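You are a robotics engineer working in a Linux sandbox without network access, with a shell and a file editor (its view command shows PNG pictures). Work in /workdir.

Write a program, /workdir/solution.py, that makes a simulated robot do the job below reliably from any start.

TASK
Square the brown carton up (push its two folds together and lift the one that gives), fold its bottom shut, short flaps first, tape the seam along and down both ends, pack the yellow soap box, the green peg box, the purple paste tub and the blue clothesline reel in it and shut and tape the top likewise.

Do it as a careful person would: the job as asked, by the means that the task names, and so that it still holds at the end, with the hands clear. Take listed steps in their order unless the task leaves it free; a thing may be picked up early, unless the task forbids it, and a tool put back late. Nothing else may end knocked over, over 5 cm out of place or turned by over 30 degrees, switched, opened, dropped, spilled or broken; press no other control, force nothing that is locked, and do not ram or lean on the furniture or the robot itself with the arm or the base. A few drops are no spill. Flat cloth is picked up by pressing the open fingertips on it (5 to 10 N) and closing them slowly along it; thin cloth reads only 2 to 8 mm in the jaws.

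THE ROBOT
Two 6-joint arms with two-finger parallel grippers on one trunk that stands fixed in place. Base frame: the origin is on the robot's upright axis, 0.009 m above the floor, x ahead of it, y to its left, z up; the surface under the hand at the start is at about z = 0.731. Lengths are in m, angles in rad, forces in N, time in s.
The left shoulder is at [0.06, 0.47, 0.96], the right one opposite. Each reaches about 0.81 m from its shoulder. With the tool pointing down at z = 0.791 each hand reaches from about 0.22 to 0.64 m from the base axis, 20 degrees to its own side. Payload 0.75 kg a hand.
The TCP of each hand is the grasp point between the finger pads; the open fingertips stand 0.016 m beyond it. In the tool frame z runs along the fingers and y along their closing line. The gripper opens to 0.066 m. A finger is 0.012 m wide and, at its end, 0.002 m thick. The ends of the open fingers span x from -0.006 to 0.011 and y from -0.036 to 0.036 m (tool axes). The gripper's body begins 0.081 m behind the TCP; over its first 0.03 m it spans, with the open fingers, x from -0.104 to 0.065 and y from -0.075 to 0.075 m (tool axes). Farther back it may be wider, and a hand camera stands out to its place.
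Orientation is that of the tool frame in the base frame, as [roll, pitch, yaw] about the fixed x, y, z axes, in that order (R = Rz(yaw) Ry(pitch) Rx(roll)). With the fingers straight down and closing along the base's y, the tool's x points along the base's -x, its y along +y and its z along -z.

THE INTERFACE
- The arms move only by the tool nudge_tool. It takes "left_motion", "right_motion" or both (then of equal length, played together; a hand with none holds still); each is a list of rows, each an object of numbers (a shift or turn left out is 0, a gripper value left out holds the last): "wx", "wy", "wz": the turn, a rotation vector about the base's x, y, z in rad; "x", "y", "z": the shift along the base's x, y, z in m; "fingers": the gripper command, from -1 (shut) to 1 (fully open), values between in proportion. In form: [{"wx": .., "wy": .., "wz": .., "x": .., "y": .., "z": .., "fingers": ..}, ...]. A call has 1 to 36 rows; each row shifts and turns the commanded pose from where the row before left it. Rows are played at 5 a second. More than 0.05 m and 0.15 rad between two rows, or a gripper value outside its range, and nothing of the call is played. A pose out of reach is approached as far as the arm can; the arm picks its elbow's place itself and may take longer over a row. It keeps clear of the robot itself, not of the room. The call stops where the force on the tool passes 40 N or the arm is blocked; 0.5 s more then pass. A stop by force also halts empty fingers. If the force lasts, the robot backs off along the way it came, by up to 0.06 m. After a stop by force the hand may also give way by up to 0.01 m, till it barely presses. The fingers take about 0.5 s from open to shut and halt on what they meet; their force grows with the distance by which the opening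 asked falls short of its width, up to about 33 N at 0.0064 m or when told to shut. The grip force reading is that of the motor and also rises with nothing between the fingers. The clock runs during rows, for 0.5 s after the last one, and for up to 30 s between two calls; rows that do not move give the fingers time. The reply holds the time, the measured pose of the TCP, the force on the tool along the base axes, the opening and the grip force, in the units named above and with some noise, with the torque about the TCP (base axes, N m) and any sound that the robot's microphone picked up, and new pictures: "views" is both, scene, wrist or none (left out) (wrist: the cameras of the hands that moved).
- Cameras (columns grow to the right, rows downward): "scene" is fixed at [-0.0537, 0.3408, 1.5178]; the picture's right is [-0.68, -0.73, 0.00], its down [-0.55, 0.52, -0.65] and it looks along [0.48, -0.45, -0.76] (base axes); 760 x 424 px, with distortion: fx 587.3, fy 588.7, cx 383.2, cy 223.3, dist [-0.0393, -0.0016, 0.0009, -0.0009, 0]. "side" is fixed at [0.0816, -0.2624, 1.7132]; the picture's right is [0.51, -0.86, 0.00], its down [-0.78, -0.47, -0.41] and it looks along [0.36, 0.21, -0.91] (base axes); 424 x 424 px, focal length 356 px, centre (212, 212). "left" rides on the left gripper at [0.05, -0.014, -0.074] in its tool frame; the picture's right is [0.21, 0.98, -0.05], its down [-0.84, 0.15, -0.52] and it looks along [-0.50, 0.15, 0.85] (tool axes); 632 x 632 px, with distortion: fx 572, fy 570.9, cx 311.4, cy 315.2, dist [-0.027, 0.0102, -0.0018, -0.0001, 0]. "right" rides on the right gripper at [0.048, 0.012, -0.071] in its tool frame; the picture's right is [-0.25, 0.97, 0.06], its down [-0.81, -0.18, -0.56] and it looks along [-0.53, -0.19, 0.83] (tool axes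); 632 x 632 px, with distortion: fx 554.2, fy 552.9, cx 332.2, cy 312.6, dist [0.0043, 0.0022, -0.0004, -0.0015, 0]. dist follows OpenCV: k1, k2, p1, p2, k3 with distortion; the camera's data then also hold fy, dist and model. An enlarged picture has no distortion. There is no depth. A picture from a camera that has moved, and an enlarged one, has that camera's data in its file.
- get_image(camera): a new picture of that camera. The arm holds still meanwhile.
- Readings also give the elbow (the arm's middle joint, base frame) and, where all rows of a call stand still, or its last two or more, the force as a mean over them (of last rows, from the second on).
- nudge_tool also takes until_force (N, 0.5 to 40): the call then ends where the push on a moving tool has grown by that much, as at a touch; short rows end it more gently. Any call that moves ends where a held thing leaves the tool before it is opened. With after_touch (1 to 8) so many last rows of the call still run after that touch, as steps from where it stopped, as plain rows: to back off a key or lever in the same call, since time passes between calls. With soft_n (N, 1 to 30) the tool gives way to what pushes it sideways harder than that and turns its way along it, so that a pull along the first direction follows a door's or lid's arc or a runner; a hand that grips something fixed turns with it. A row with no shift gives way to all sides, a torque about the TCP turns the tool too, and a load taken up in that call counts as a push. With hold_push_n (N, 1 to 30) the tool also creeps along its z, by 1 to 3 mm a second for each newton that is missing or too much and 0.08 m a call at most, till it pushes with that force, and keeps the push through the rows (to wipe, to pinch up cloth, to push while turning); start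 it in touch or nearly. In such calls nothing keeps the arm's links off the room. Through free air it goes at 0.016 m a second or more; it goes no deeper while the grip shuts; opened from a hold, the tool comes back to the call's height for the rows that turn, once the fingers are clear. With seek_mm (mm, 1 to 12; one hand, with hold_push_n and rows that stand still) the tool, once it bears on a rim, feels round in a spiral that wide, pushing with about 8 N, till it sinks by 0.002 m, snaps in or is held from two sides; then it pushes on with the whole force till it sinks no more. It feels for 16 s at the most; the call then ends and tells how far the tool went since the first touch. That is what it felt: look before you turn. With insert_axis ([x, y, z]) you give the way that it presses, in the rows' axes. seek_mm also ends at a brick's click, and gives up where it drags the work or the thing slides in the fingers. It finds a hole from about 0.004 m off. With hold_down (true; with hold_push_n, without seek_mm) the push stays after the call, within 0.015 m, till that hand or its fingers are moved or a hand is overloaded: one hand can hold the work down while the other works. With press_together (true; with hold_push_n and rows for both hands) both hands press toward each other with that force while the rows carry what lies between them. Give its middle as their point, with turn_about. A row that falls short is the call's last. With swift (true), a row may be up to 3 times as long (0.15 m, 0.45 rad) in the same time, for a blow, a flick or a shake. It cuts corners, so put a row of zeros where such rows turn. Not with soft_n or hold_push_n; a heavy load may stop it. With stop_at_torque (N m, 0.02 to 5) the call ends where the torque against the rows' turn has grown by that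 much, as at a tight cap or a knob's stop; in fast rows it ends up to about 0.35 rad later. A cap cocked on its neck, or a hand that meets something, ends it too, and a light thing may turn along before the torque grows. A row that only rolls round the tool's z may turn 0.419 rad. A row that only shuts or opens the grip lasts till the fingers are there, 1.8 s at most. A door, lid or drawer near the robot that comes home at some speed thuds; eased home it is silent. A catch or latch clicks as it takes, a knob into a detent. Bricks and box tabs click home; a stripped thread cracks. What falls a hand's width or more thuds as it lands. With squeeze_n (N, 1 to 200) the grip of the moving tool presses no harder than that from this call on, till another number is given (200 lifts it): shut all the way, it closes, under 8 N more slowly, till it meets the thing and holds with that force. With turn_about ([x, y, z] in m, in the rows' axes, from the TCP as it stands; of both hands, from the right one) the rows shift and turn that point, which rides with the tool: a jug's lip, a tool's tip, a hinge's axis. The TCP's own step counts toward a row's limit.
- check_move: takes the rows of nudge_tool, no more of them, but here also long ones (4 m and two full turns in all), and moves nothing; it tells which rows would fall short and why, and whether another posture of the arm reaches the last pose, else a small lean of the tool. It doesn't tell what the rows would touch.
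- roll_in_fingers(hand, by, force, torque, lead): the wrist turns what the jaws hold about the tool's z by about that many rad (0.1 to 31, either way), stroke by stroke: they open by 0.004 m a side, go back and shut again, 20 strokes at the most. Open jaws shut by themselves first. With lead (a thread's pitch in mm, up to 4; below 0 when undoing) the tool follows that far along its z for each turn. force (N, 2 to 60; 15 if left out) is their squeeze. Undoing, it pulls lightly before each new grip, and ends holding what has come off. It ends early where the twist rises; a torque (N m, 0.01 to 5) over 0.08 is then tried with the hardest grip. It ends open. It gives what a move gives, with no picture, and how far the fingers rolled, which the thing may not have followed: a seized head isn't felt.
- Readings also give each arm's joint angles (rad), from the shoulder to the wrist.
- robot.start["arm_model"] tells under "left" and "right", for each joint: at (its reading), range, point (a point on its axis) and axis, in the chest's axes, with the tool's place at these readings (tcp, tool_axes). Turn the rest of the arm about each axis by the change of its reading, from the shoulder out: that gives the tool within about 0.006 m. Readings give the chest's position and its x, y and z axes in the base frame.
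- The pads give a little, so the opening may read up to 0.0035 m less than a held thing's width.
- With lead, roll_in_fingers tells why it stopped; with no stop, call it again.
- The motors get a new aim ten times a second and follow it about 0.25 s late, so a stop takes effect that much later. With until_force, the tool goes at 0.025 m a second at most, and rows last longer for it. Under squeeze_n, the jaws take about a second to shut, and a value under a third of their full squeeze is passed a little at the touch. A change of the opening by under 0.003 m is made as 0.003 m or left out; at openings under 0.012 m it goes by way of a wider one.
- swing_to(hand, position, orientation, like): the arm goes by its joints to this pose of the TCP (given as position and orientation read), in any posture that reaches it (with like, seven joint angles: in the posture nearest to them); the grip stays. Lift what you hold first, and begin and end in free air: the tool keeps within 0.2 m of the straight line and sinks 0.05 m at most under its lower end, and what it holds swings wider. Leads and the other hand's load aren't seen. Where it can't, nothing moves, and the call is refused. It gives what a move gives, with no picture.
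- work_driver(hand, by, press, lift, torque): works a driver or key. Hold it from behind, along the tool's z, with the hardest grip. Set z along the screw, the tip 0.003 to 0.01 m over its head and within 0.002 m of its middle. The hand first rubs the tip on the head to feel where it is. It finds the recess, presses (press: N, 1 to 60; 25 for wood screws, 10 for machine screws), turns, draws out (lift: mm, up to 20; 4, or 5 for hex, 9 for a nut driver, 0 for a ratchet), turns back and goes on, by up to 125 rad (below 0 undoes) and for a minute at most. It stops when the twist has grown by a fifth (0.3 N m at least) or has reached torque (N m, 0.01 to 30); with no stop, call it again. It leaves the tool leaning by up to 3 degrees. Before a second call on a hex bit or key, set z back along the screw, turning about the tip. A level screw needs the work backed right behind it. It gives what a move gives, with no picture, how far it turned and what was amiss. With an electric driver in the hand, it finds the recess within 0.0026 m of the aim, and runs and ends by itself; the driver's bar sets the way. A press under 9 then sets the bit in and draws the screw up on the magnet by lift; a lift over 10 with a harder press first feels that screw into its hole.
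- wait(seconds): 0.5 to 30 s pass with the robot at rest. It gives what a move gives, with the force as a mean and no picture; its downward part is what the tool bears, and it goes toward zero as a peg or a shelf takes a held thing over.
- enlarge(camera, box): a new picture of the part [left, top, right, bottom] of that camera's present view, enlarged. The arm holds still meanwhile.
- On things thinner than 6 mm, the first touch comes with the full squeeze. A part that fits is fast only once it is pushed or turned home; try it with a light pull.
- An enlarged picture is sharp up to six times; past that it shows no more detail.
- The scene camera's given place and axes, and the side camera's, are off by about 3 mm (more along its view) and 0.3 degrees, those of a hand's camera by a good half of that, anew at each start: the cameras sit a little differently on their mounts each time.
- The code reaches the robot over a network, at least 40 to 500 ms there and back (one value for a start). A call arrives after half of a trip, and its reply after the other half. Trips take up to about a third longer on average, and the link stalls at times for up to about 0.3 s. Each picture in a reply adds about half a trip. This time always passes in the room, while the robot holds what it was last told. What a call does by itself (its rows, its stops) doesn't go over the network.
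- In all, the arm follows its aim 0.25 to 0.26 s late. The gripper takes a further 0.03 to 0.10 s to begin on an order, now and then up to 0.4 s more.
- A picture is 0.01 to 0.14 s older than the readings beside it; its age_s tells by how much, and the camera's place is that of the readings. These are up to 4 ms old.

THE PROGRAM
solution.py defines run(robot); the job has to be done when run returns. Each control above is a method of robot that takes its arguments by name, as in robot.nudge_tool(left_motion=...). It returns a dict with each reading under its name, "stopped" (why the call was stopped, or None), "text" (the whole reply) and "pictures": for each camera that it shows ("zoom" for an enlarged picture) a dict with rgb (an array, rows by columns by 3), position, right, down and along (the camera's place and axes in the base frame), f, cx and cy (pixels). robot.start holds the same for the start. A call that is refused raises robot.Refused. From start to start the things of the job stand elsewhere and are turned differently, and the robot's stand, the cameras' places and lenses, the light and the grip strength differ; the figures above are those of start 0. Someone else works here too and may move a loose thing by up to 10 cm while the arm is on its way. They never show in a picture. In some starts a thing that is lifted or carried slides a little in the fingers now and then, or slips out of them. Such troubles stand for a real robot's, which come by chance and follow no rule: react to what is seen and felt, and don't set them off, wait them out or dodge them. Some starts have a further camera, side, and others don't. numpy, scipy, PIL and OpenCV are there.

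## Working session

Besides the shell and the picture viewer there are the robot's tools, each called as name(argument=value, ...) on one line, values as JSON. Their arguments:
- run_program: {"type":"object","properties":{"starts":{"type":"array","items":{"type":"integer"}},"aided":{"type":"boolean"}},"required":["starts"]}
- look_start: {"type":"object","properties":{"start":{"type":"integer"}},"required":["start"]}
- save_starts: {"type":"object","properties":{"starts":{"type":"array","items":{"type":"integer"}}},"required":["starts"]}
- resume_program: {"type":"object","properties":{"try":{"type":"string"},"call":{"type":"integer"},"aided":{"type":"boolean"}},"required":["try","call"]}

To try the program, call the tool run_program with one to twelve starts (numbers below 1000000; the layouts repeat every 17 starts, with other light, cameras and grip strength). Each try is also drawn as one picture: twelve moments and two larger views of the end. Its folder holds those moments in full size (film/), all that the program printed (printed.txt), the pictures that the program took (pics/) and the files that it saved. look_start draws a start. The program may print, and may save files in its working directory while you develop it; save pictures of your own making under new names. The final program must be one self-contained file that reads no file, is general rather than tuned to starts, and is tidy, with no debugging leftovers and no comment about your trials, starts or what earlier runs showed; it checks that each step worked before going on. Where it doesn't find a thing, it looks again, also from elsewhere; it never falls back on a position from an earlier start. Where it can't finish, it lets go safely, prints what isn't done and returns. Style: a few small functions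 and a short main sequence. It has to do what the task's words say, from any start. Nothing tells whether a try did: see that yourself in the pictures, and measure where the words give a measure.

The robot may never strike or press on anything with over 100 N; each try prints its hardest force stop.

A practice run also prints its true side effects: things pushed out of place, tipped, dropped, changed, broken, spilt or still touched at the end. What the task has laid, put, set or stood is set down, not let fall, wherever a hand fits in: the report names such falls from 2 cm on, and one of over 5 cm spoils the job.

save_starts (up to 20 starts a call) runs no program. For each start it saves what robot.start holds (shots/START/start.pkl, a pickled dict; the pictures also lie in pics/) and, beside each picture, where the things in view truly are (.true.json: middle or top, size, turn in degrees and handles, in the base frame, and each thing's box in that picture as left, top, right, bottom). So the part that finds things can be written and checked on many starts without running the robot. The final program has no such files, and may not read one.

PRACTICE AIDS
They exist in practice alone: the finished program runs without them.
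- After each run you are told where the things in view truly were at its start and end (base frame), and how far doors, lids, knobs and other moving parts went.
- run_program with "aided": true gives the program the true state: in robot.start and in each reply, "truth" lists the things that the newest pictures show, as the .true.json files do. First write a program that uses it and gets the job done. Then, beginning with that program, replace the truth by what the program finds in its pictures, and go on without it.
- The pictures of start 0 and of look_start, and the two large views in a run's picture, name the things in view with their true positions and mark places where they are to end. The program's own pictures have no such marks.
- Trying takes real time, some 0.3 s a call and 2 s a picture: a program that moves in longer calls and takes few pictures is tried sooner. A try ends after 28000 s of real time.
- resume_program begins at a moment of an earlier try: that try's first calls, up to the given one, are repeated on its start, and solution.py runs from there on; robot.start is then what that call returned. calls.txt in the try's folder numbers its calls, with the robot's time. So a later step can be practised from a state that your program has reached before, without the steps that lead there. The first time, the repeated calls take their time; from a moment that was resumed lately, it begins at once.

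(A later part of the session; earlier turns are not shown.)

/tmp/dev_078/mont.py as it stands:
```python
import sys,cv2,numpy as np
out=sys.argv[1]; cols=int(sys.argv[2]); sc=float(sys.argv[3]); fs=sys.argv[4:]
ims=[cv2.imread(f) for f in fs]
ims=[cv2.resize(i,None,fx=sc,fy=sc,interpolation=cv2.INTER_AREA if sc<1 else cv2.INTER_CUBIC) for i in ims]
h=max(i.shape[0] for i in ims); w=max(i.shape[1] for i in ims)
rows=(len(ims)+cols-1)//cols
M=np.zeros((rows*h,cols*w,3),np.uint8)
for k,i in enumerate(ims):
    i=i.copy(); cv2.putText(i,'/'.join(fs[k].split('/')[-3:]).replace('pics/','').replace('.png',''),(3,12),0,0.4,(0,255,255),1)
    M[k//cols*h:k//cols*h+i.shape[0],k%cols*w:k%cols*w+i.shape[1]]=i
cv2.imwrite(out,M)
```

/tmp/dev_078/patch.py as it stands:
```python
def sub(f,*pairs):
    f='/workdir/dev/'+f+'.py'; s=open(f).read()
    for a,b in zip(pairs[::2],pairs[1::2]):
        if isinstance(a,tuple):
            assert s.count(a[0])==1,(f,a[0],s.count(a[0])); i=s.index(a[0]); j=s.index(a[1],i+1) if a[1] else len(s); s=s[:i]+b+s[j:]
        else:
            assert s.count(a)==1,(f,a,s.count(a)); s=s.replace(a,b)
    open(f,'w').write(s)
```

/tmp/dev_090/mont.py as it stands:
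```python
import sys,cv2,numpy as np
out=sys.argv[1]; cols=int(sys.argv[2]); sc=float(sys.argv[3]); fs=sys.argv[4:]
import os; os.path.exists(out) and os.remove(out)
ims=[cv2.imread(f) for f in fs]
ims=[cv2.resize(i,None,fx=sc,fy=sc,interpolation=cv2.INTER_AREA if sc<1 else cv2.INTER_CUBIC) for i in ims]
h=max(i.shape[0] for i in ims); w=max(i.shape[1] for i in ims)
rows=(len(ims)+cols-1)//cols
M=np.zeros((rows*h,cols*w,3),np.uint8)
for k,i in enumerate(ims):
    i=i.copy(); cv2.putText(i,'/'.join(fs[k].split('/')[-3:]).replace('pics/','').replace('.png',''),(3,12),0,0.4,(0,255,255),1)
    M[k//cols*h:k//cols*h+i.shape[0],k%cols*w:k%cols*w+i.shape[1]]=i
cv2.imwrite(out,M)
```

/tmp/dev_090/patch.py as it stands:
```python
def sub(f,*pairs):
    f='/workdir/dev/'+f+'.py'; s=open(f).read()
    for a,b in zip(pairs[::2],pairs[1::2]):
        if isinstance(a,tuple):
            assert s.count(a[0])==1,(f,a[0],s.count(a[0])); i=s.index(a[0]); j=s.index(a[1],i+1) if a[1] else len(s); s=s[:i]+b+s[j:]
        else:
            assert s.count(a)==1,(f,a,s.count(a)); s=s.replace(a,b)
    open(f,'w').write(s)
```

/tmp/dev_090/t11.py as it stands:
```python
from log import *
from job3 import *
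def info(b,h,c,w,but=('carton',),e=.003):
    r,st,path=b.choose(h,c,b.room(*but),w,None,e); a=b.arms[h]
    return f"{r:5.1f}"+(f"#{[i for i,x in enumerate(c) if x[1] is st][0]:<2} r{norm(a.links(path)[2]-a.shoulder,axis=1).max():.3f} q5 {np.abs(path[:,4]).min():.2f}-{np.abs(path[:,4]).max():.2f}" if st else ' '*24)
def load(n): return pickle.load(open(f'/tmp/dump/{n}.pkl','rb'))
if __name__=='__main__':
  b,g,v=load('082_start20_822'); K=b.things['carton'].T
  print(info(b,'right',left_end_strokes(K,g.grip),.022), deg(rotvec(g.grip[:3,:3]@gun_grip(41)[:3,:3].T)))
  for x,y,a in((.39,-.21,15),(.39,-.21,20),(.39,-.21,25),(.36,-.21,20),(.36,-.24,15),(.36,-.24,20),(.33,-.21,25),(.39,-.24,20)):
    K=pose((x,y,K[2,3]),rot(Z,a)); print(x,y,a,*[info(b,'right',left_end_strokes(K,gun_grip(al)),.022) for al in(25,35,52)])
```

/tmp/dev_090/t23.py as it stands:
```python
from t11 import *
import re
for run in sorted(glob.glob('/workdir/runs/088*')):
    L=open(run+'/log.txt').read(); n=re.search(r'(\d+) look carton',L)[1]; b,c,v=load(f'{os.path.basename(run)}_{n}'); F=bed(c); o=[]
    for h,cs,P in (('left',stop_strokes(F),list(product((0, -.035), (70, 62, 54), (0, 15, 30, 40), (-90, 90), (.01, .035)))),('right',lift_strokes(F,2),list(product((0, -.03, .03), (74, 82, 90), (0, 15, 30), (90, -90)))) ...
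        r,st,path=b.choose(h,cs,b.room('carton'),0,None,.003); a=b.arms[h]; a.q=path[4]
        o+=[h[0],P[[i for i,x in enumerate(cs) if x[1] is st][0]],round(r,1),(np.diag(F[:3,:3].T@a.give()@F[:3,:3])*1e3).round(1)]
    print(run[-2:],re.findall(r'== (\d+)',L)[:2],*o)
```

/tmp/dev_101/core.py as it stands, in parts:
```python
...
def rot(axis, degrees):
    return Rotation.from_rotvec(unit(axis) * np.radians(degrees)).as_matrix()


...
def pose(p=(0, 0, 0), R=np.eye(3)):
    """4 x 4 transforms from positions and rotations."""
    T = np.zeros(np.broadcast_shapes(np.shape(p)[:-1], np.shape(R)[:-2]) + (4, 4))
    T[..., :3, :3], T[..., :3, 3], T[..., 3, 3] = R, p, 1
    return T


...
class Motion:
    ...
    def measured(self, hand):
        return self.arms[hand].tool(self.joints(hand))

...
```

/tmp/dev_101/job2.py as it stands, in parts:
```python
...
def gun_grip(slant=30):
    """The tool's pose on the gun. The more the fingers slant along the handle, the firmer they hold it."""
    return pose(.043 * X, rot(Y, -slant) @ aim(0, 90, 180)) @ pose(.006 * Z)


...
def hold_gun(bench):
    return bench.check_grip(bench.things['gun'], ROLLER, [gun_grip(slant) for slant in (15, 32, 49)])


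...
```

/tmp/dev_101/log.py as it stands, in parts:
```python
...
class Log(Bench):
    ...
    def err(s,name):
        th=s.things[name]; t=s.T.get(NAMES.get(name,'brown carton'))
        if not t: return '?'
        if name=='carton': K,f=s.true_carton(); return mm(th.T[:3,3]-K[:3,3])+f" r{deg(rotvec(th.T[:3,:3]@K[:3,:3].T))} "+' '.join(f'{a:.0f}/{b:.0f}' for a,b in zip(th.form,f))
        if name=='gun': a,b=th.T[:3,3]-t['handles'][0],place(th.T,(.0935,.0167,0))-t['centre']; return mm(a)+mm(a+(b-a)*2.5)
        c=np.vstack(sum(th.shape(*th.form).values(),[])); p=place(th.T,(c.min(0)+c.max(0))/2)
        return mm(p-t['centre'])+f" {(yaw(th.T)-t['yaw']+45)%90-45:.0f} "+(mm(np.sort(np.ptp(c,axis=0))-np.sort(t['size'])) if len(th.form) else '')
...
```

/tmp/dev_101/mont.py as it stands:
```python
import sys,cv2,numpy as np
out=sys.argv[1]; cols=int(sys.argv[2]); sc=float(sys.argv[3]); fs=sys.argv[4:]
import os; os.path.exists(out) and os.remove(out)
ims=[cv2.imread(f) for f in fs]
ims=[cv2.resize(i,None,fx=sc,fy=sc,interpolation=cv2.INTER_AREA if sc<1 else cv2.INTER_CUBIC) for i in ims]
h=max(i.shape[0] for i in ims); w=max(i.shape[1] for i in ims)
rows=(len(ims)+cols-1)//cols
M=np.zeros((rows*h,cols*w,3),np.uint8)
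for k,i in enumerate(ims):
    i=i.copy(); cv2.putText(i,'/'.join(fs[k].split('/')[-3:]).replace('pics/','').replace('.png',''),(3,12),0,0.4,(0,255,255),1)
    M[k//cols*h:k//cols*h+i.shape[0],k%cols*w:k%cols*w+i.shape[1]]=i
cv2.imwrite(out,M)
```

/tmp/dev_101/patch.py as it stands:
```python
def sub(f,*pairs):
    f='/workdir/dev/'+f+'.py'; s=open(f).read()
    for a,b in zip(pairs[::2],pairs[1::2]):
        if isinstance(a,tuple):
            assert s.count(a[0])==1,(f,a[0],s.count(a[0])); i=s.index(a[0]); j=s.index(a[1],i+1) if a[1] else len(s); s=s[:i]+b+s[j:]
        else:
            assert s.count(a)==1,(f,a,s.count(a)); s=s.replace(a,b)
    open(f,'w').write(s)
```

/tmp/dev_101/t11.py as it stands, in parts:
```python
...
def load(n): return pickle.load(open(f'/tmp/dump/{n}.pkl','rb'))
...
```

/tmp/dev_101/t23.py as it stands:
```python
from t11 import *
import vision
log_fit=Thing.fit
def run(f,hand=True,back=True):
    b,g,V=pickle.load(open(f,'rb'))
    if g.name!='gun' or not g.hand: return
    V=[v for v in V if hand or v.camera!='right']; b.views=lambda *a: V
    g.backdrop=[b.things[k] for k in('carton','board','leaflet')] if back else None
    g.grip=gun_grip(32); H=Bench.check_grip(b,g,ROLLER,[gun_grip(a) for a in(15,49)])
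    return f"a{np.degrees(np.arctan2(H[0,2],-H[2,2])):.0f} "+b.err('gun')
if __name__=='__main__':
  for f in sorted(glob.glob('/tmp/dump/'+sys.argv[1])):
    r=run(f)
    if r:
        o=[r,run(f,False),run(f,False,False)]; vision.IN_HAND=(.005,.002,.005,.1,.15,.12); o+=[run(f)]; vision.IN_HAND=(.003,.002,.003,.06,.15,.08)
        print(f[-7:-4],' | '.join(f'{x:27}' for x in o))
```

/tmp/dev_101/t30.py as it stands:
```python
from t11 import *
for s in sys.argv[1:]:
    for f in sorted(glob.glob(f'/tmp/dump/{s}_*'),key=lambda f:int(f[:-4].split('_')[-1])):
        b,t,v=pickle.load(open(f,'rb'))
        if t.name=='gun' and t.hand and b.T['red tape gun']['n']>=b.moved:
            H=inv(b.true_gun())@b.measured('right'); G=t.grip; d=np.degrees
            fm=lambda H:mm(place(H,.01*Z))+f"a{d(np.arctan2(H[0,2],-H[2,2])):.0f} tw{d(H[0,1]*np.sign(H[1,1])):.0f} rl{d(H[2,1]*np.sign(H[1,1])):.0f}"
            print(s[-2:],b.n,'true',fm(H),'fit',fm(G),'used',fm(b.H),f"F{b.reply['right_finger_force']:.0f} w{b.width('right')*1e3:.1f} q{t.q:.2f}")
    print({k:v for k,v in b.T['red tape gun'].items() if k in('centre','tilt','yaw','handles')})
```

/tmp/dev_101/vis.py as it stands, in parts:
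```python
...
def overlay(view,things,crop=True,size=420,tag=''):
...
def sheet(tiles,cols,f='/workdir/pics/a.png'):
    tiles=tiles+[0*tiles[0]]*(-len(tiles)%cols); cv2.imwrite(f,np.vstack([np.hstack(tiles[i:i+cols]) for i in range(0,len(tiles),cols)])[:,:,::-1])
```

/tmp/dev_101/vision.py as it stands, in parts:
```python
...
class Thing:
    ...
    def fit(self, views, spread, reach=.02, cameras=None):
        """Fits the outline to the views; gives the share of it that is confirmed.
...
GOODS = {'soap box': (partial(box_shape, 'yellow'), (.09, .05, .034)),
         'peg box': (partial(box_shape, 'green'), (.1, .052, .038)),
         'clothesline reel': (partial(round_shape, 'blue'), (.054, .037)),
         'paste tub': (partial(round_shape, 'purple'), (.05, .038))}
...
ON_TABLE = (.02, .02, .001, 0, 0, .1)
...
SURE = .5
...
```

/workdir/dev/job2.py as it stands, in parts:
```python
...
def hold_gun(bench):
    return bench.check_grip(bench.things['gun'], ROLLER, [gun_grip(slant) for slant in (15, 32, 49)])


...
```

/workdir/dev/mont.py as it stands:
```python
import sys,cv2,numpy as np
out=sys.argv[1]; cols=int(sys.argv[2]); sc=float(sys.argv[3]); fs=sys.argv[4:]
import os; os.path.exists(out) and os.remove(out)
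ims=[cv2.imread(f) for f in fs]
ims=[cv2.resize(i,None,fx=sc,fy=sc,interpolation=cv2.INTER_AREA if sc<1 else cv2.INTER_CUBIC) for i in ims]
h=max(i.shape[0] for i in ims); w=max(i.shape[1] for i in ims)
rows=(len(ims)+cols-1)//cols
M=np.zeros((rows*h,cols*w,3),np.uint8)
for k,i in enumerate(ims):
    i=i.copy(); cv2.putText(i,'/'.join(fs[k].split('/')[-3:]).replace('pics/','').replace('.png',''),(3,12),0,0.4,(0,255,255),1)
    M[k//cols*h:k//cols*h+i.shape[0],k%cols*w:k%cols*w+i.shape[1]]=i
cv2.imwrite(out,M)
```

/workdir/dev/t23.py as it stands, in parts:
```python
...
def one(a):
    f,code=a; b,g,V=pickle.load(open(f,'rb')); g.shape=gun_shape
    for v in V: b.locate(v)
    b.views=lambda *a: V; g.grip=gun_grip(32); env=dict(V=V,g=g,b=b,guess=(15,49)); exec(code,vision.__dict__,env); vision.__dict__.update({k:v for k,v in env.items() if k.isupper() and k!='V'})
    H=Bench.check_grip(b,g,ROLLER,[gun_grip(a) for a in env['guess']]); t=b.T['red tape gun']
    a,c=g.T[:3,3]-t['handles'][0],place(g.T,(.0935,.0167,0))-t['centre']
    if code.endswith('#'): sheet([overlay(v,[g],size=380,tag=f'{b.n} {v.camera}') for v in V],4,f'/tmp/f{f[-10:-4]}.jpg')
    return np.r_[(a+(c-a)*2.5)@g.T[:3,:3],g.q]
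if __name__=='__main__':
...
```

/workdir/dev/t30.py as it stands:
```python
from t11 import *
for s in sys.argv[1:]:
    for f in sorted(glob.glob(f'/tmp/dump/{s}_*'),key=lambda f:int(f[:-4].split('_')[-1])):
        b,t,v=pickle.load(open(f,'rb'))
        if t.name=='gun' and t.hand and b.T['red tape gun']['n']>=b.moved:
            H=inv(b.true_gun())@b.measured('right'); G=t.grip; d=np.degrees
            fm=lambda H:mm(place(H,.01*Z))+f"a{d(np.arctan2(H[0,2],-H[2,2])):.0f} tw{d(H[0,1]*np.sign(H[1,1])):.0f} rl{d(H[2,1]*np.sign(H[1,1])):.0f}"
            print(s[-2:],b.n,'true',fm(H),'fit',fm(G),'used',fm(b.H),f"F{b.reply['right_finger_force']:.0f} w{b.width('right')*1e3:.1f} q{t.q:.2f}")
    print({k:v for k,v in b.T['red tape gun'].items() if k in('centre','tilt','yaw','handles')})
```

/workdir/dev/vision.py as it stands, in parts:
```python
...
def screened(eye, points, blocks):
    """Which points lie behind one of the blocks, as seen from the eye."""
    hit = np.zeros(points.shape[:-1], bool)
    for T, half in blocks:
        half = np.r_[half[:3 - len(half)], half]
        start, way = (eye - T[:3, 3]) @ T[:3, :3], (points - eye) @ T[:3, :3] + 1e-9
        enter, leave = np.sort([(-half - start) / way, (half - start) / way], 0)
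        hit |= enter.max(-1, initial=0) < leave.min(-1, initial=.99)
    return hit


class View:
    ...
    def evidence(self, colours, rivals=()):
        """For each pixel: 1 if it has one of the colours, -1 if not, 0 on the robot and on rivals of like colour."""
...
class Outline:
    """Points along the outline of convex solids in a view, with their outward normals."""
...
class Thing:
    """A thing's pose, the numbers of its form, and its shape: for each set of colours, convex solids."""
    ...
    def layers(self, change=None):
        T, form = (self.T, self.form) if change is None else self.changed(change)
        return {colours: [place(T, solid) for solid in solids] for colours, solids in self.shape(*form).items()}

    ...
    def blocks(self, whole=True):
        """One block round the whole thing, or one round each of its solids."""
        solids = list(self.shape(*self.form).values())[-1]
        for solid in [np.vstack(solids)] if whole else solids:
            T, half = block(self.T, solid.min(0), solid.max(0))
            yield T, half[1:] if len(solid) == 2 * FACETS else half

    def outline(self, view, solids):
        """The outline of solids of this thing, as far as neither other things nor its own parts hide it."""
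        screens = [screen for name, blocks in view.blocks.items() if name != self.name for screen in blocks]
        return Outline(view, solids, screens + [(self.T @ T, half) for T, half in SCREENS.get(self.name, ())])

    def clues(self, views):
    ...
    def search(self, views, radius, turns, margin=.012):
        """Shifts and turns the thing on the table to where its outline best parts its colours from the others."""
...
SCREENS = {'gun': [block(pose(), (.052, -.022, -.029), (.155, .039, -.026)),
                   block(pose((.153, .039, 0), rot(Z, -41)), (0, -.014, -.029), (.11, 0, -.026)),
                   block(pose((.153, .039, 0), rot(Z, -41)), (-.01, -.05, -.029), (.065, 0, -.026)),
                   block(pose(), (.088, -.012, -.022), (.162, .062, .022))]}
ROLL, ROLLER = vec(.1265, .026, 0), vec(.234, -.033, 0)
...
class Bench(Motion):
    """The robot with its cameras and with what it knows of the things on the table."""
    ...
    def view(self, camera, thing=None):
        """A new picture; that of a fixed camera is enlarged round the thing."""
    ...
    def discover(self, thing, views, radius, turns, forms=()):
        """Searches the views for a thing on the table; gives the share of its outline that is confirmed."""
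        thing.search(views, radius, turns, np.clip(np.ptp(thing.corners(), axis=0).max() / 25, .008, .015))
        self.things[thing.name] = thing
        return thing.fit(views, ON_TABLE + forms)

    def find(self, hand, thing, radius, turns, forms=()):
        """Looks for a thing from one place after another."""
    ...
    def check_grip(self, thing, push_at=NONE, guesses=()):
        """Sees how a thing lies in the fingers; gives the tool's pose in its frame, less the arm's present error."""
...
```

View /tmp/a.png

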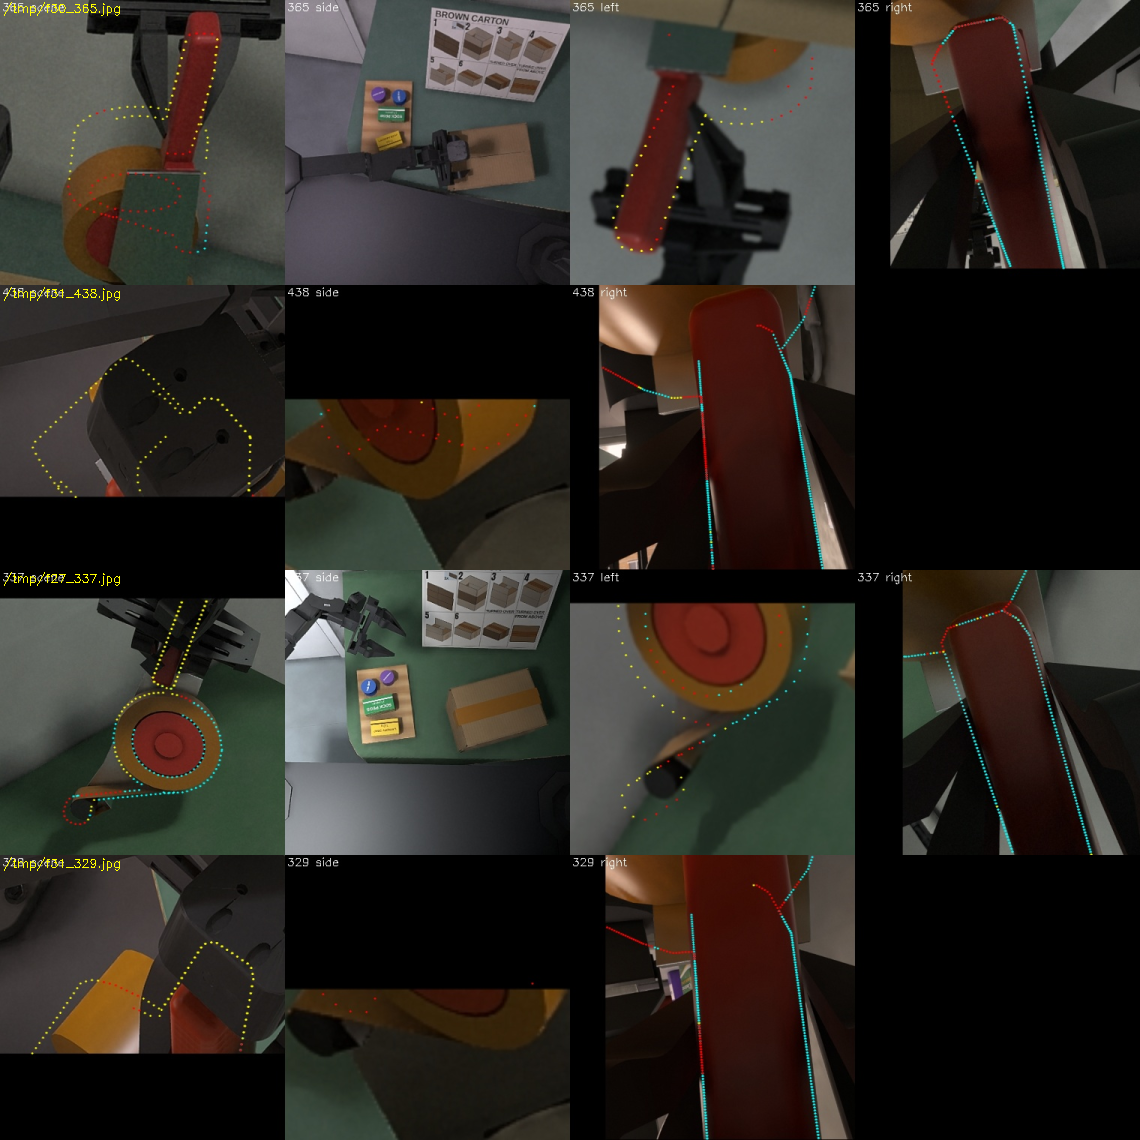

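```bash
cd /workdir/dev && cat > p.py <<'E'
from patch import sub
sub('vision',"""        lengths = np.r_[0, np.cumsum(norm(along, axis=1))]
        at = np.interp(np.arange(1, lengths[-1], spacing), lengths, np.arange(len(lengths)))
""","""        spans = norm(np.subtract(*np.concatenate(solids)[ends.T]), axis=1)
        counts = np.r_[0, np.cumsum(np.minimum(norm(along, axis=1) / spacing, spans / .003))]
        at = np.interp(np.arange(.2, counts[-1]), counts, np.arange(len(counts)))
""",
"        evidence[self.hidden & (distances.argmin(0) == 0)] = 0\n","        evidence[self.hidden & (distances.argmin(0) == 0) & (self.rgb[..., 0] < BRIGHT)] = 0\n",
"""            evidence[glare > 0] = glare[glare > 0]
""","""            evidence[(glare > 0) & (view.rgb[..., 0] > GLARE)] = 1
""","FACETS = 20\n","FACETS = 20\nBRIGHT = 90\nGLARE = 90\nSPACING = 7\n","return Outline(view, solids, screens + [(self.T @ T, half) for T, half in SCREENS.get(self.name, ())])","return Outline(view, solids, screens + [(self.T @ T, half) for T, half in SCREENS.get(self.name, ())], SPACING)")
E
python3 p.py; export OMP_NUM_THREADS=1; time python3 t23.py 'pass' 'SPACING=4 #'
```

```text
pass 92 mean (0 -3 4) sd [ 4.6  4.1 16.6] q0.66 min0.18 30_434(25 -15 125)0.5 30_365(12 -16 67)0.3 30_582(-1 -7 -46)0.7 27_337(8 -10 38)0.6 32_388(-7 5 17)0.6 0_1100(8 -11 11)0.6
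SPACING=4 # 92 mean (1 -3 3) sd [ 3.3  4.  12.8] q0.66 min0.16 30_434(-2 -12 79)0.4 30_365(14 -17 66)0.4 30_582(-2 -7 -43)0.7 27_337(7 -9 36)0.6 30_511(7 -5 -15)0.7 31_329(-7 -6 14)0.5
real	3m10.217s
user	5m26.926s
sys	0m21.576s
```

```bash
cd /workdir/dev && python3 t30.py 098_start30 | cut -c1-42 | head -12; cd ..; python3 dev/mont.py /tmp/a.png 1 .75 /tmp/f30_434.jpg /tmp/f30_582.jpg /tmp/f27_337.jpg
```

```text
30 365 true (39 -1 0)a24 tw0 rl0 fit (48 3
30 370 true (42 -2 3)a27 tw1 rl5 fit (44 4
30 377 true (42 -2 3)a27 tw1 rl5 fit (44 4
30 406 true (40 -0 3)a25 tw-0 rl2 fit (42 
30 429 true (36 -0 2)a23 tw-5 rl-2 fit (36
30 434 true (37 -2 -0)a68 tw1 rl-0 fit (53
30 511 true (50 -2 -21)a32 tw1 rl1 fit (54
30 516 true (52 -2 -18)a32 tw1 rl3 fit (50
30 523 true (52 -2 -18)a32 tw1 rl4 fit (49
30 553 true (50 1 -18)a30 tw0 rl1 fit (48 
30 576 true (50 -0 -18)a33 tw-2 rl1 fit (4
30 582 true (44 -3 -21)a31 tw0 rl-2 fit (3
```

View /tmp/a.png

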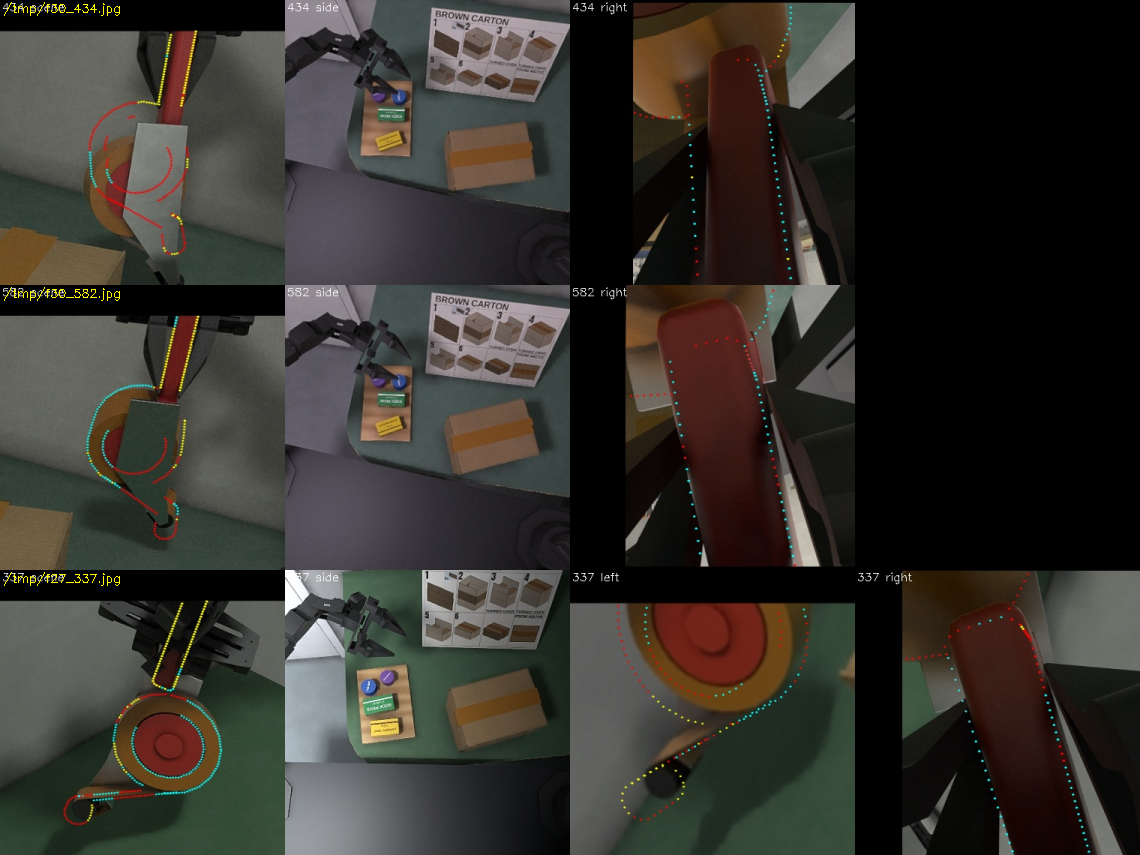

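```bash
cd /workdir/dev && cat > p.py <<'E'
from patch import sub
sub('vision',"leave.min(-1, initial=.99)","leave.min(-1, initial=1)","SPACING = 7","SPACING = 5")
sub('job2',"""    return bench.check_grip(bench.things['gun'], ROLLER, [gun_grip(slant) for slant in (15, 32, 49)])
""","""    \"\"\"Sees how the gun lies in the fingers; it may have swivelled round their pads or slid along them.\"\"\"
    guesses = [gun_grip() @ pose((.01 - slid) * Z, rot(Y, -swivel)) @ pose(-.01 * Z) for swivel, slid in product((0, -15, 15, 32), (0, .015))]
    return bench.check_grip(bench.things['gun'], ROLLER, guesses)
""")
sub('t23',"H=Bench.check_grip(b,g,ROLLER,[gun_grip(a) for a in env['guess']])","b.show=lambda *a:0; H=hold_gun(b); T=g.T",
("    if code.endswith","    return np.r_"),"""    if code.endswith('#'): g.T=b.measured('right')@inv(g.grip); sheet([overlay(v,[g],size=380,tag=f'{b.n} {v.camera}') for v in V],4,f'/tmp/f{f[-10:-4]}.jpg')
""")
E
python3 p.py; python3 -c "
from t11 import *
H=gun_grip()@pose(.01*Z,rot(Y,-15)); print(np.degrees(np.arctan2(H[0,2],-H[2,2])))"; export OMP_NUM_THREADS=1; time python3 t23.py 'pass #'
```

```text
15.000000000000002
pass # 92 mean (2 -3 3) sd [3.2 4.1 9.9] q0.36 min0.13 30_434(14 -11 81)0.4 27_337(7 -11 38)0.4 0_1100(9 -12 8)0.5 29_765(-1 -12 -11)0.3 31_324(-12 10 3)0.2 32_360(0 -8 12)0.2
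real	4m42.358s
user	8m12.207s
sys	0m28.908s
```

```bash
cd /workdir/dev && cat > p.py <<'E'
from patch import sub
sub('job2',"rot(Y, -swivel)) @ pose(-.01 * Z) for","rot(Y, swivel)) @ pose(-.01 * Z) for")
sub('vision',"""        _, thing.T, error = max(map(fitted, (thing.grip, *guesses)), key=lambda seen: seen[0])
""","""        _, thing.T, error = max(map(fitted, (thing.grip, *guesses)), key=lambda seen: seen[0])
        thing.q = _  # dev
""")
E
python3 p.py; export OMP_NUM_THREADS=1; time python3 t23.py 'pass #'; cd ..; python3 dev/mont.py /tmp/a.png 1 .8 /tmp/f27_337.jpg /tmp/f29_765.jpg /tmp/f0_1100.jpg
```

```text
pass # 92 mean (1 -3 2) sd [2.9 4.1 6.2] q0.77 min0.58 27_337(7 -11 38)0.6 30_434(3 -8 22)0.6 26_408(-2 3 -18)0.6 0_1100(9 -12 8)0.8 29_765(-0 -12 -11)0.7 31_324(-12 10 3)0.6
real	4m17.307s
user	7m38.737s
sys	0m26.171s
```

View /tmp/a.png

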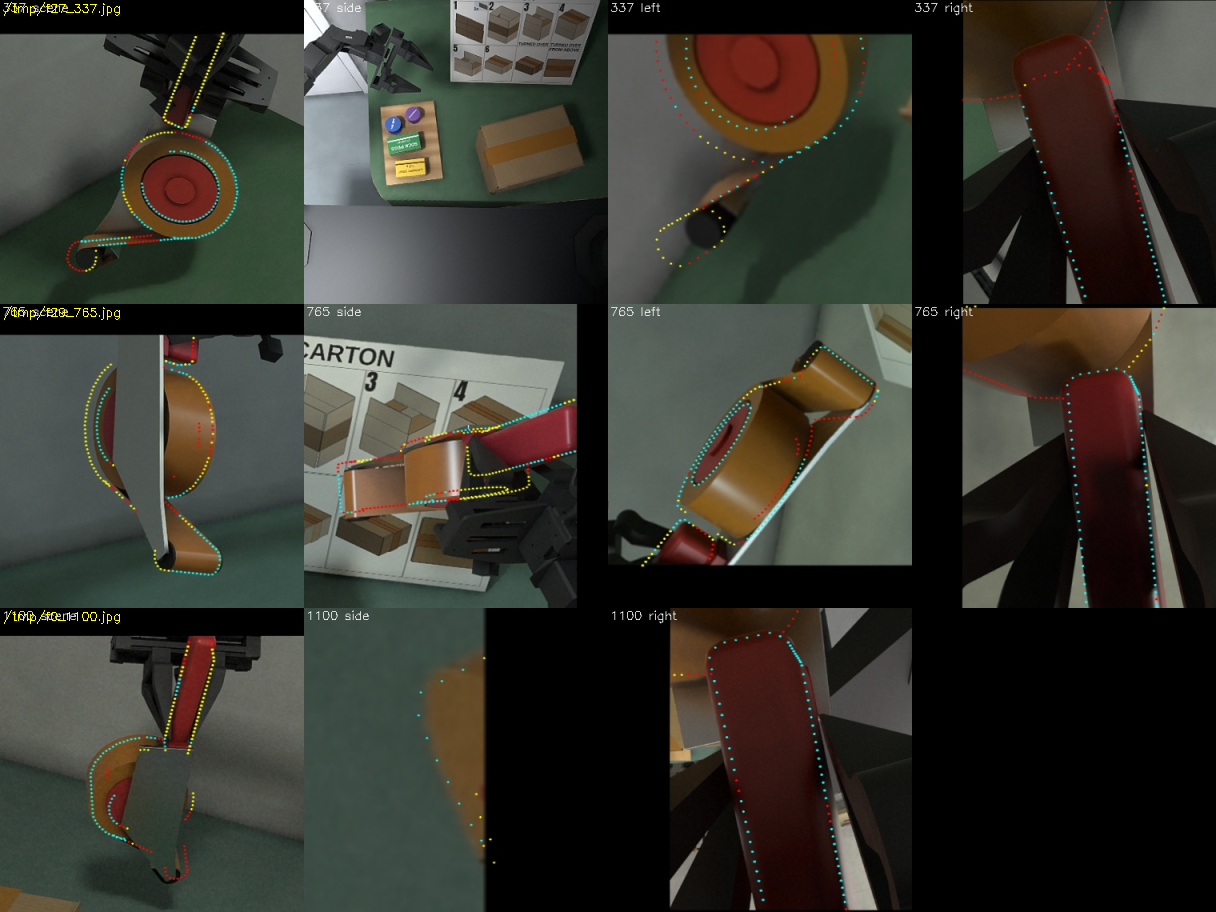

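```bash
cd /workdir/dev && cat > p.py <<'E'
from patch import sub
sub('vision',"np.zeros(max(0, own - len(spread)))]","np.full(max(0, own - len(spread)), .002 * (self.name in GOODS))]",
"BRIGHT = 90\nGLARE = 90\nSPACING = 5\n","BRIGHT = 90\n","> GLARE)","> BRIGHT)",", ())], SPACING)",", ())])","screens=(), spacing=7):","screens=()):","axis=1) / spacing, spans","axis=1) / 5, spans",
"Outline(view, layers[colours], spacing=4)","self.outline(view, layers[colours], False)",
("    def outline(self","    def clues"),'''    def outline(self, view, solids, others=True):
        """The outline of solids of this thing, as far as neither its own parts nor other things hide it."""
        screens = [screen for name, blocks in view.blocks.items() if others and name != self.name for screen in blocks]
        return Outline(view, solids, screens + [(self.T @ T, half) for T, half in SCREENS.get(self.name, ())])

''',"ON_TABLE = (.02, .02, .001,","ON_TABLE = (.02, .02, .0015,")
sub('job1',("        good, forms = Thing(name","# ------"),'''        if bench.discover(Thing(name, shape, board.T @ pose(.012 * Z), size), views, .2, range(0, 180, 15)) < SURE:
            bench.find('left', Thing(name, shape, board.T @ pose(.012 * Z), size), .25, range(0, 180, 15))


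''')
E
python3 p.py; cat > t35.py <<'E'
from t11 import *
from multiprocessing import Pool
def one(f):
    b,t,V=pickle.load(open(f,'rb')); q0=t.q; t.T,t.form,_,a=t.before
    if t.name=='gun': t.shape=gun_shape
    sp=a[0] if tuple(a[0][:6])!=(.02,.02,.001,0,0,.1) else ON_TABLE+a[0][6:]
    return t.name,t.fit(V,sp,*a[1:]),q0,f[-10:-4],b.err(t.name)
if __name__=='__main__':
    F=[i[0] for i in pickle.load(open('/tmp/idx.pkl','rb')) if not i[2]]
    with Pool(2) as p: R=p.map(one,F)
    for n in sorted({r[0] for r in R}):
        r=sorted([r[1:] for r in R if r[0]==n]); print(n,len(r),f'median {r[len(r)//2][0]:.2f}',*[f'\n   {q:.2f} ({q0:.2f}) {f} {e}' for q,q0,f,e in r[:12] if q<.66])
E
export OMP_NUM_THREADS=1; time python3 t35.py
```

```text
carton 304 median 0.96 
   0.21 (0.21) 31_616 (-9 -18 -1) r(0 -0 -9) -1/-2 1/90 -0/90 0/90 -1/90 
   0.21 (0.21) 31_606 (-9 -18 -1) r(0 -0 -9) -1/-2 2/90 0/90 0/90 -1/90
clothesline reel 8 median 0.95
gun 22 median 0.86 
   0.00 (0.00) 33_370 (-233 417 8)(-279 293 -7) 
   0.00 (0.05) 33_421 (-372 366 8)(-337 404 -7) 
   0.44 (0.31) 28_414 (13 3 -4)(7 34 -46) 
   0.55 (0.41) 28_375 (-5 13 -4)(5 -48 -46)
paste tub 9 median 0.89
peg box 18 median 0.75 
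   0.31 (0.30) 29_971 (7 6 12) 1 (2 3 6) 
   0.37 (0.38) 29_995 (3 -7 11) 1 (2 2 6) 
   0.41 (0.41) 9_1000 (4 -8 11) 1 (2 2 6) 
   0.42 (0.41) 9_1010 (-4 6 12) 6 (2 3 6) 
   0.42 (0.37) 29_978 (5 -9 11) 3 (2 2 6) 
   0.44 (0.42) 29_988 (-4 6 12) 6 (2 3 6) 
   0.46 (0.48) 29_946 (-5 5 5) 1 (2 3 6) 
   0.47 (0.46) 9_1005 (1 4 12) 7 (2 3 6) 
   0.48 (0.47) 29_983 (0 5 12) 6 (2 3 6)
soap box 13 median 0.88 
   0.66 (0.62) 26_492 (2 -1 8) -3 (2 2 3)
real	0m53.682s
user	1m38.229s
sys	0m5.264s
```

```bash
cd /workdir && dev/l 098_start29 58 300 | grep -v -E "^[0-9]+ carton" | sed 's/ t(0 0)//; s/ 0 0 0 0 lag/ lag/; s/r(0 0 0)//; s/ 0\/0//g' | cut -c1-130 | head -48
```

```text
park right -24 square_up open_walls
felt [2.267] [5.418] 4.8 0.8 -1.2 -1.1 -1.1 0.8 0.7 0.0    135 pushed (318 -357 742) y16 t(90 0) -88 0 0 0 nan lag (0 0 -1) (3 0 0
139 16N (317 -350 761) y16 t(88 -2) -80 0 1 0 nan lag (0 2 2) (3 -4 1)
141 40 (314 -346 792) y15 t(77 -13) -88 0 1 -1 nan lag (1 2 -2) (6 22 13)
145 90 (321 -359 742) y15 t(90 0) -88 -1 -1 1 nan lag (0 0 0) (11 -5 14)
157 square carton q0.95 (271 -374)15 err (0 -2 5) r(0 0 1) -88/-88 0/-1 0/-1 0/1 0/nan
place carton [ 303. -321.] -3 9.6 [1.9 3.5 1. ]
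felt [3.565] [8.045] 7.8 2.2 0.2    236 pushed (325 -371 743) y14 t(90 0) -88 -1 -1 1 nan lag (0 -1 0) (6 1 4)
240 16N (324 -364 759) y15 t(90 0) -77 -1 -1 1 1 lag (1 0 2) (3 -5 2)
242 40 (321 -358 792) y15 t(76 -14) -88 -1 1 0 1 lag (1 0 2) (6 20 6)
[243] stopped in row 5 (right hand): the force on the tool passed its limit at 40 N (the readings are from after the stop)
246 90 (310 -339 742) y11 t(90 0) -88 0 0 0 nan lag (2 -1 7) (9 -3 15)
260 square carton q0.97 (260 -349)11 err (0 -1 6)  -88/-88 0/nan 0/nan
place carton [ 276. -323.] 2 6.9 [1.3 2.2 1. ]
```

```bash
cd /workdir/dev && sed -i 's/\.002 \* (self.name in GOODS)/.004 * (self.name in GOODS)/; s/ON_TABLE = (.02, .02, .0015,/ON_TABLE = (.02, .02, .003,/' vision.py && sed -i 's/sp=a\[0\] if/sp=a[0] if/; s/if not i\[2\]\]/if not i[2] and (i[1]!="carton" or sys.argv[1:])]/' t35.py && OMP_NUM_THREADS=1 python3 t35.py; cd ..; cat > dev/sq <<'E'
#!/bin/bash
# sq RUNGLOB : one line per squaring attempt
for d in /workdir/runs/$1; do echo "${d##*start}:"; sed '/done: squaring/q' $d/log.txt | python3 -c "
import sys,re
for l in sys.stdin:
    l=l.replace('-0 ','0 ').replace('-0)','0)')
    if l.startswith('felt'): print('  felt',*[round(float(x)) for x in re.findall(r'\[ *(-?[\d.]+)\]',l)[:2]],end='')
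    m=re.search(r' (pushed|16N|\d+) \((.*?)\) y\S+ t\((-?\d+) (-?\d+)\) (-?\d+).*lag (\(.*?\)) (\(.*\))',l)
    if m: print(' |',m[1][:3],'a%d t%s'%(int(m[5])+90,m[4]),m[7],end='')
    if 'stopped' in l: print(' STOP',end='')
    if 'square carton' in l: print(' ->',re.search(r'(-?\d+)/(-?\d+)',l)[2])
    if 'place' in l: print('  ',l.split(']')[1].split()[1],end='')
    if l[0]=='!': print(l[:70])
"; done
E
chmod +x dev/sq; dev/sq '098_*'
```

```text
clothesline reel 8 median 0.96
gun 22 median 0.85 
   0.00 (0.00) 33_370 (-233 417 8)(-279 293 -7) 
   0.00 (0.05) 33_421 (-372 366 8)(-337 404 -7) 
   0.44 (0.31) 28_414 (13 3 -4)(7 34 -47) 
   0.55 (0.41) 28_375 (-5 14 -4)(4 -48 -46)
paste tub 9 median 0.91
peg box 18 median 0.78 
   0.33 (0.30) 29_971 (7 6 12) 1 (2 3 6) 
   0.53 (0.48) 29_946 (-5 3 3) 0 (0 -1 6) 
   0.53 (0.42) 29_988 (-1 -3 9) 2 (-3 -1 4) 
   0.54 (0.46) 9_1005 (1 -3 9) 2 (-2 -1 6) 
   0.54 (0.41) 9_1010 (-1 -2 9) 2 (-2 -1 5) 
   0.55 (0.47) 29_983 (-1 -2 9) 2 (-3 -1 4)
soap box 13 median 0.88
26:
   5.4 STOP  felt 3 0 | pus a2 t0 (1 2 0) | 16N a16 t0 (2 -3 -2) | 40 a41 t0 (5 -2 2) | 90 a92 t0 (6 -6 4) -> -1
27:
   3.2  felt 4 3 | pus a2 t1 (6 -2 2) | 16N a15 t0 (1 -4 0) | 40 a40 t1 (4 -2 4) | 90 a92 t0 (7 -7 5) -> 1
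28:
   7.4  felt 3 1 STOP | pus a2 t0 (3 0 0) | 16N a14 t0 (6 -7 2) | 40 a39 t0 (9 -4 7) | 90 a91 t0 (11 -9 2) -> 2
29:
   6.3  felt 2 5 | pus a2 t0 (3 0 0) | 16N a10 t-2 (3 -4 1) | 40 a2 t-13 (6 22 13) | 90 a2 t0 (11 -5 14) -> -88
   9.6  felt 4 8 | pus a2 t0 (6 1 4) | 16N a13 t0 (3 -5 2) | 40 a2 t-14 (6 20 6) STOP | 90 a2 t0 (9 -3 15) -> -88
   6.9  felt 4 7 | pus a2 t0 (0 1 2) | 16N a2 t0 (5 -25 1) | 40 a2 t0 (9 -21 9) | 90 a2 t0 (15 -6 18) -> -88
!! 369 the carton does not stay square ['square_up:165']

   6.1  felt 4 8 | pus a2 t0 (7 -1 3) | 16N a2 t0 (0 -25 0) | 40 a2 t0 (5 -22 8) | 90 a2 t0 (11 -5 14) -> -88
   6.3  felt 4 8 | pus a2 t0 (6 -4 5) | 16N a13 t0 (2 -10 2) | 40 a38 t0 (6 -4 6) | 90 a91 t0 (9 -11 2) -> 4
30:
   8.8  felt 4 4 STOP | pus a2 t0 (6 0 2) | 16N a2 t1 (16 -22 4) | 40 a2 t0 (17 -17 11) | 90 a2 t0 (21 0 26) -> -88
   6.5  felt 7 7 | pus a2 t0 (8 4 7) | 16N a13 t0 (8 -2 4) | 40 a38 t0 (7 2 8) | 90 a89 t0 (5 -5 3) -> 4
31:
   2.0  felt 5 1 | pus a2 t0 (-5 3 -4) | 16N a2 t-5 (1 4 -1) | 40 a41 t0 (4 2 4) | 90 a92 t0 (-1 -2 4) -> 4
32:
   5.8  felt 5 4 | pus a2 t0 (1 3 0) | 16N a14 t0 (2 -3 2) | 40 a40 t0 (4 -1 4) | 90 a91 t0 (7 -7 3) -> 3
33:
   3.8  felt 2 4 STOP | pus a2 t0 (0 2 -1) | 16N a14 t0 (2 -4 -2) | 40 a41 t0 (4 -3 2) | 90 a89 t0 (5 -3 3) -> 1
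```

```bash
cd /workdir; grep -h -B1 "stopped" runs/098_start{26,28,30,33}/log.txt | grep -v "left the tool" | cut -c1-150 | grep -v "^--" | grep -v held; cd dev; cat > t36.py <<'E'
from t11 import *
rows=[]
for n in sys.argv[1:]:
    b,t,V=load(n); t.T,t.form=t.before[:2]; print(t.fit(V,ON_TABLE,.03),b.err(t.name),t.fit(V,ON_TABLE,.01),b.err(t.name))
    rows+=[overlay(v,[t],size=300) for v in V]
    for v in V: v.rgb=np.uint8(np.dstack([t.clues([v])[0][2]]*3)*100+127)
    rows+=[overlay(v,[t],size=300) for v in V]
sheet(rows,4,'/tmp/a.png')
E
python3 t36.py 098_start29_946
```

```text
   58 look carton q0.98 (315 -238)-16 err (4 0 -1) r(-0 0 -0) -88/-88 0/0 0/0 0/0 0/-0
[60] stopped in row 3 (right hand): the force on the tool passed its limit at 40 N (the readings are from after the stop)
   231 look carton q0.94 (343 -233)16 err (3 0 -1) r(-0 -0 0) 1/-0 0/-0 95/100 0/1 55/59
   477 look soap b q0.84 (517 92)103 err (3 3 0) -1 (2 2 3)
   78 look carton q0.98 (298 -323)-5 err (-1 0 -3) r(0 -0 0) -88/-88 0/0 0/0 0/0 0/nan
felt [2.769] [1.019] 0.3 [82] stopped in row 4 (left hand): the force on the tool passed its limit at 42 N (the readings are from after the stop)
   75 look carton q0.98 (299 -175)5 err (-4 -0 -2) r(-0 1 -0) -88/-88 0/0 0/0 0/0 0/-0
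felt [4.325] [3.951] 3.9 0.1 [80] stopped in row 4 (left hand): the force on the tool passed its limit at 44 N (the readings are from after the stop)
   256 look carton q0.96 (313 -216)19 err (-4 -2 -2) r(-0 0 0) -1/-1 1/1 94/84 1/0 58/57
[436] stopped in row 18 (right hand): the force on the tool passed its limit at 43 N (the readings are from after the stop)
   923 look carton q0.86 (386 -196)23 err (-3 -1 -1) r(0 -0 0) 2/2 2/1 95/83 -1/-0 58/56
   106 look carton q0.88 (282 -158)-0 err (3 1 0) r(0 0 -1) -88/-88 0/0 0/0 0/0 0/0
felt [1.569] [3.818] 2.8 -0.6 -0.8 -0.5 -0.1 [114] stopped in row 5 (left hand): the force on the tool passed its limit at 43 N (the readings are from
   409 look carton q0.87 (340 -222)17 err (5 -1 1) r(-0 0 1) -5/-2 94/69 90/89 72/70 94/94
[413] stopped in row 20 (right hand): the force on the tool passed its limit at 49 N (the readings are from after the stop)
0.5306122448979592 (-5 3 3) 0 (0 -1 6) 0.5510204081632653 (-5 2 2) 1 (-1 -1 6)
```

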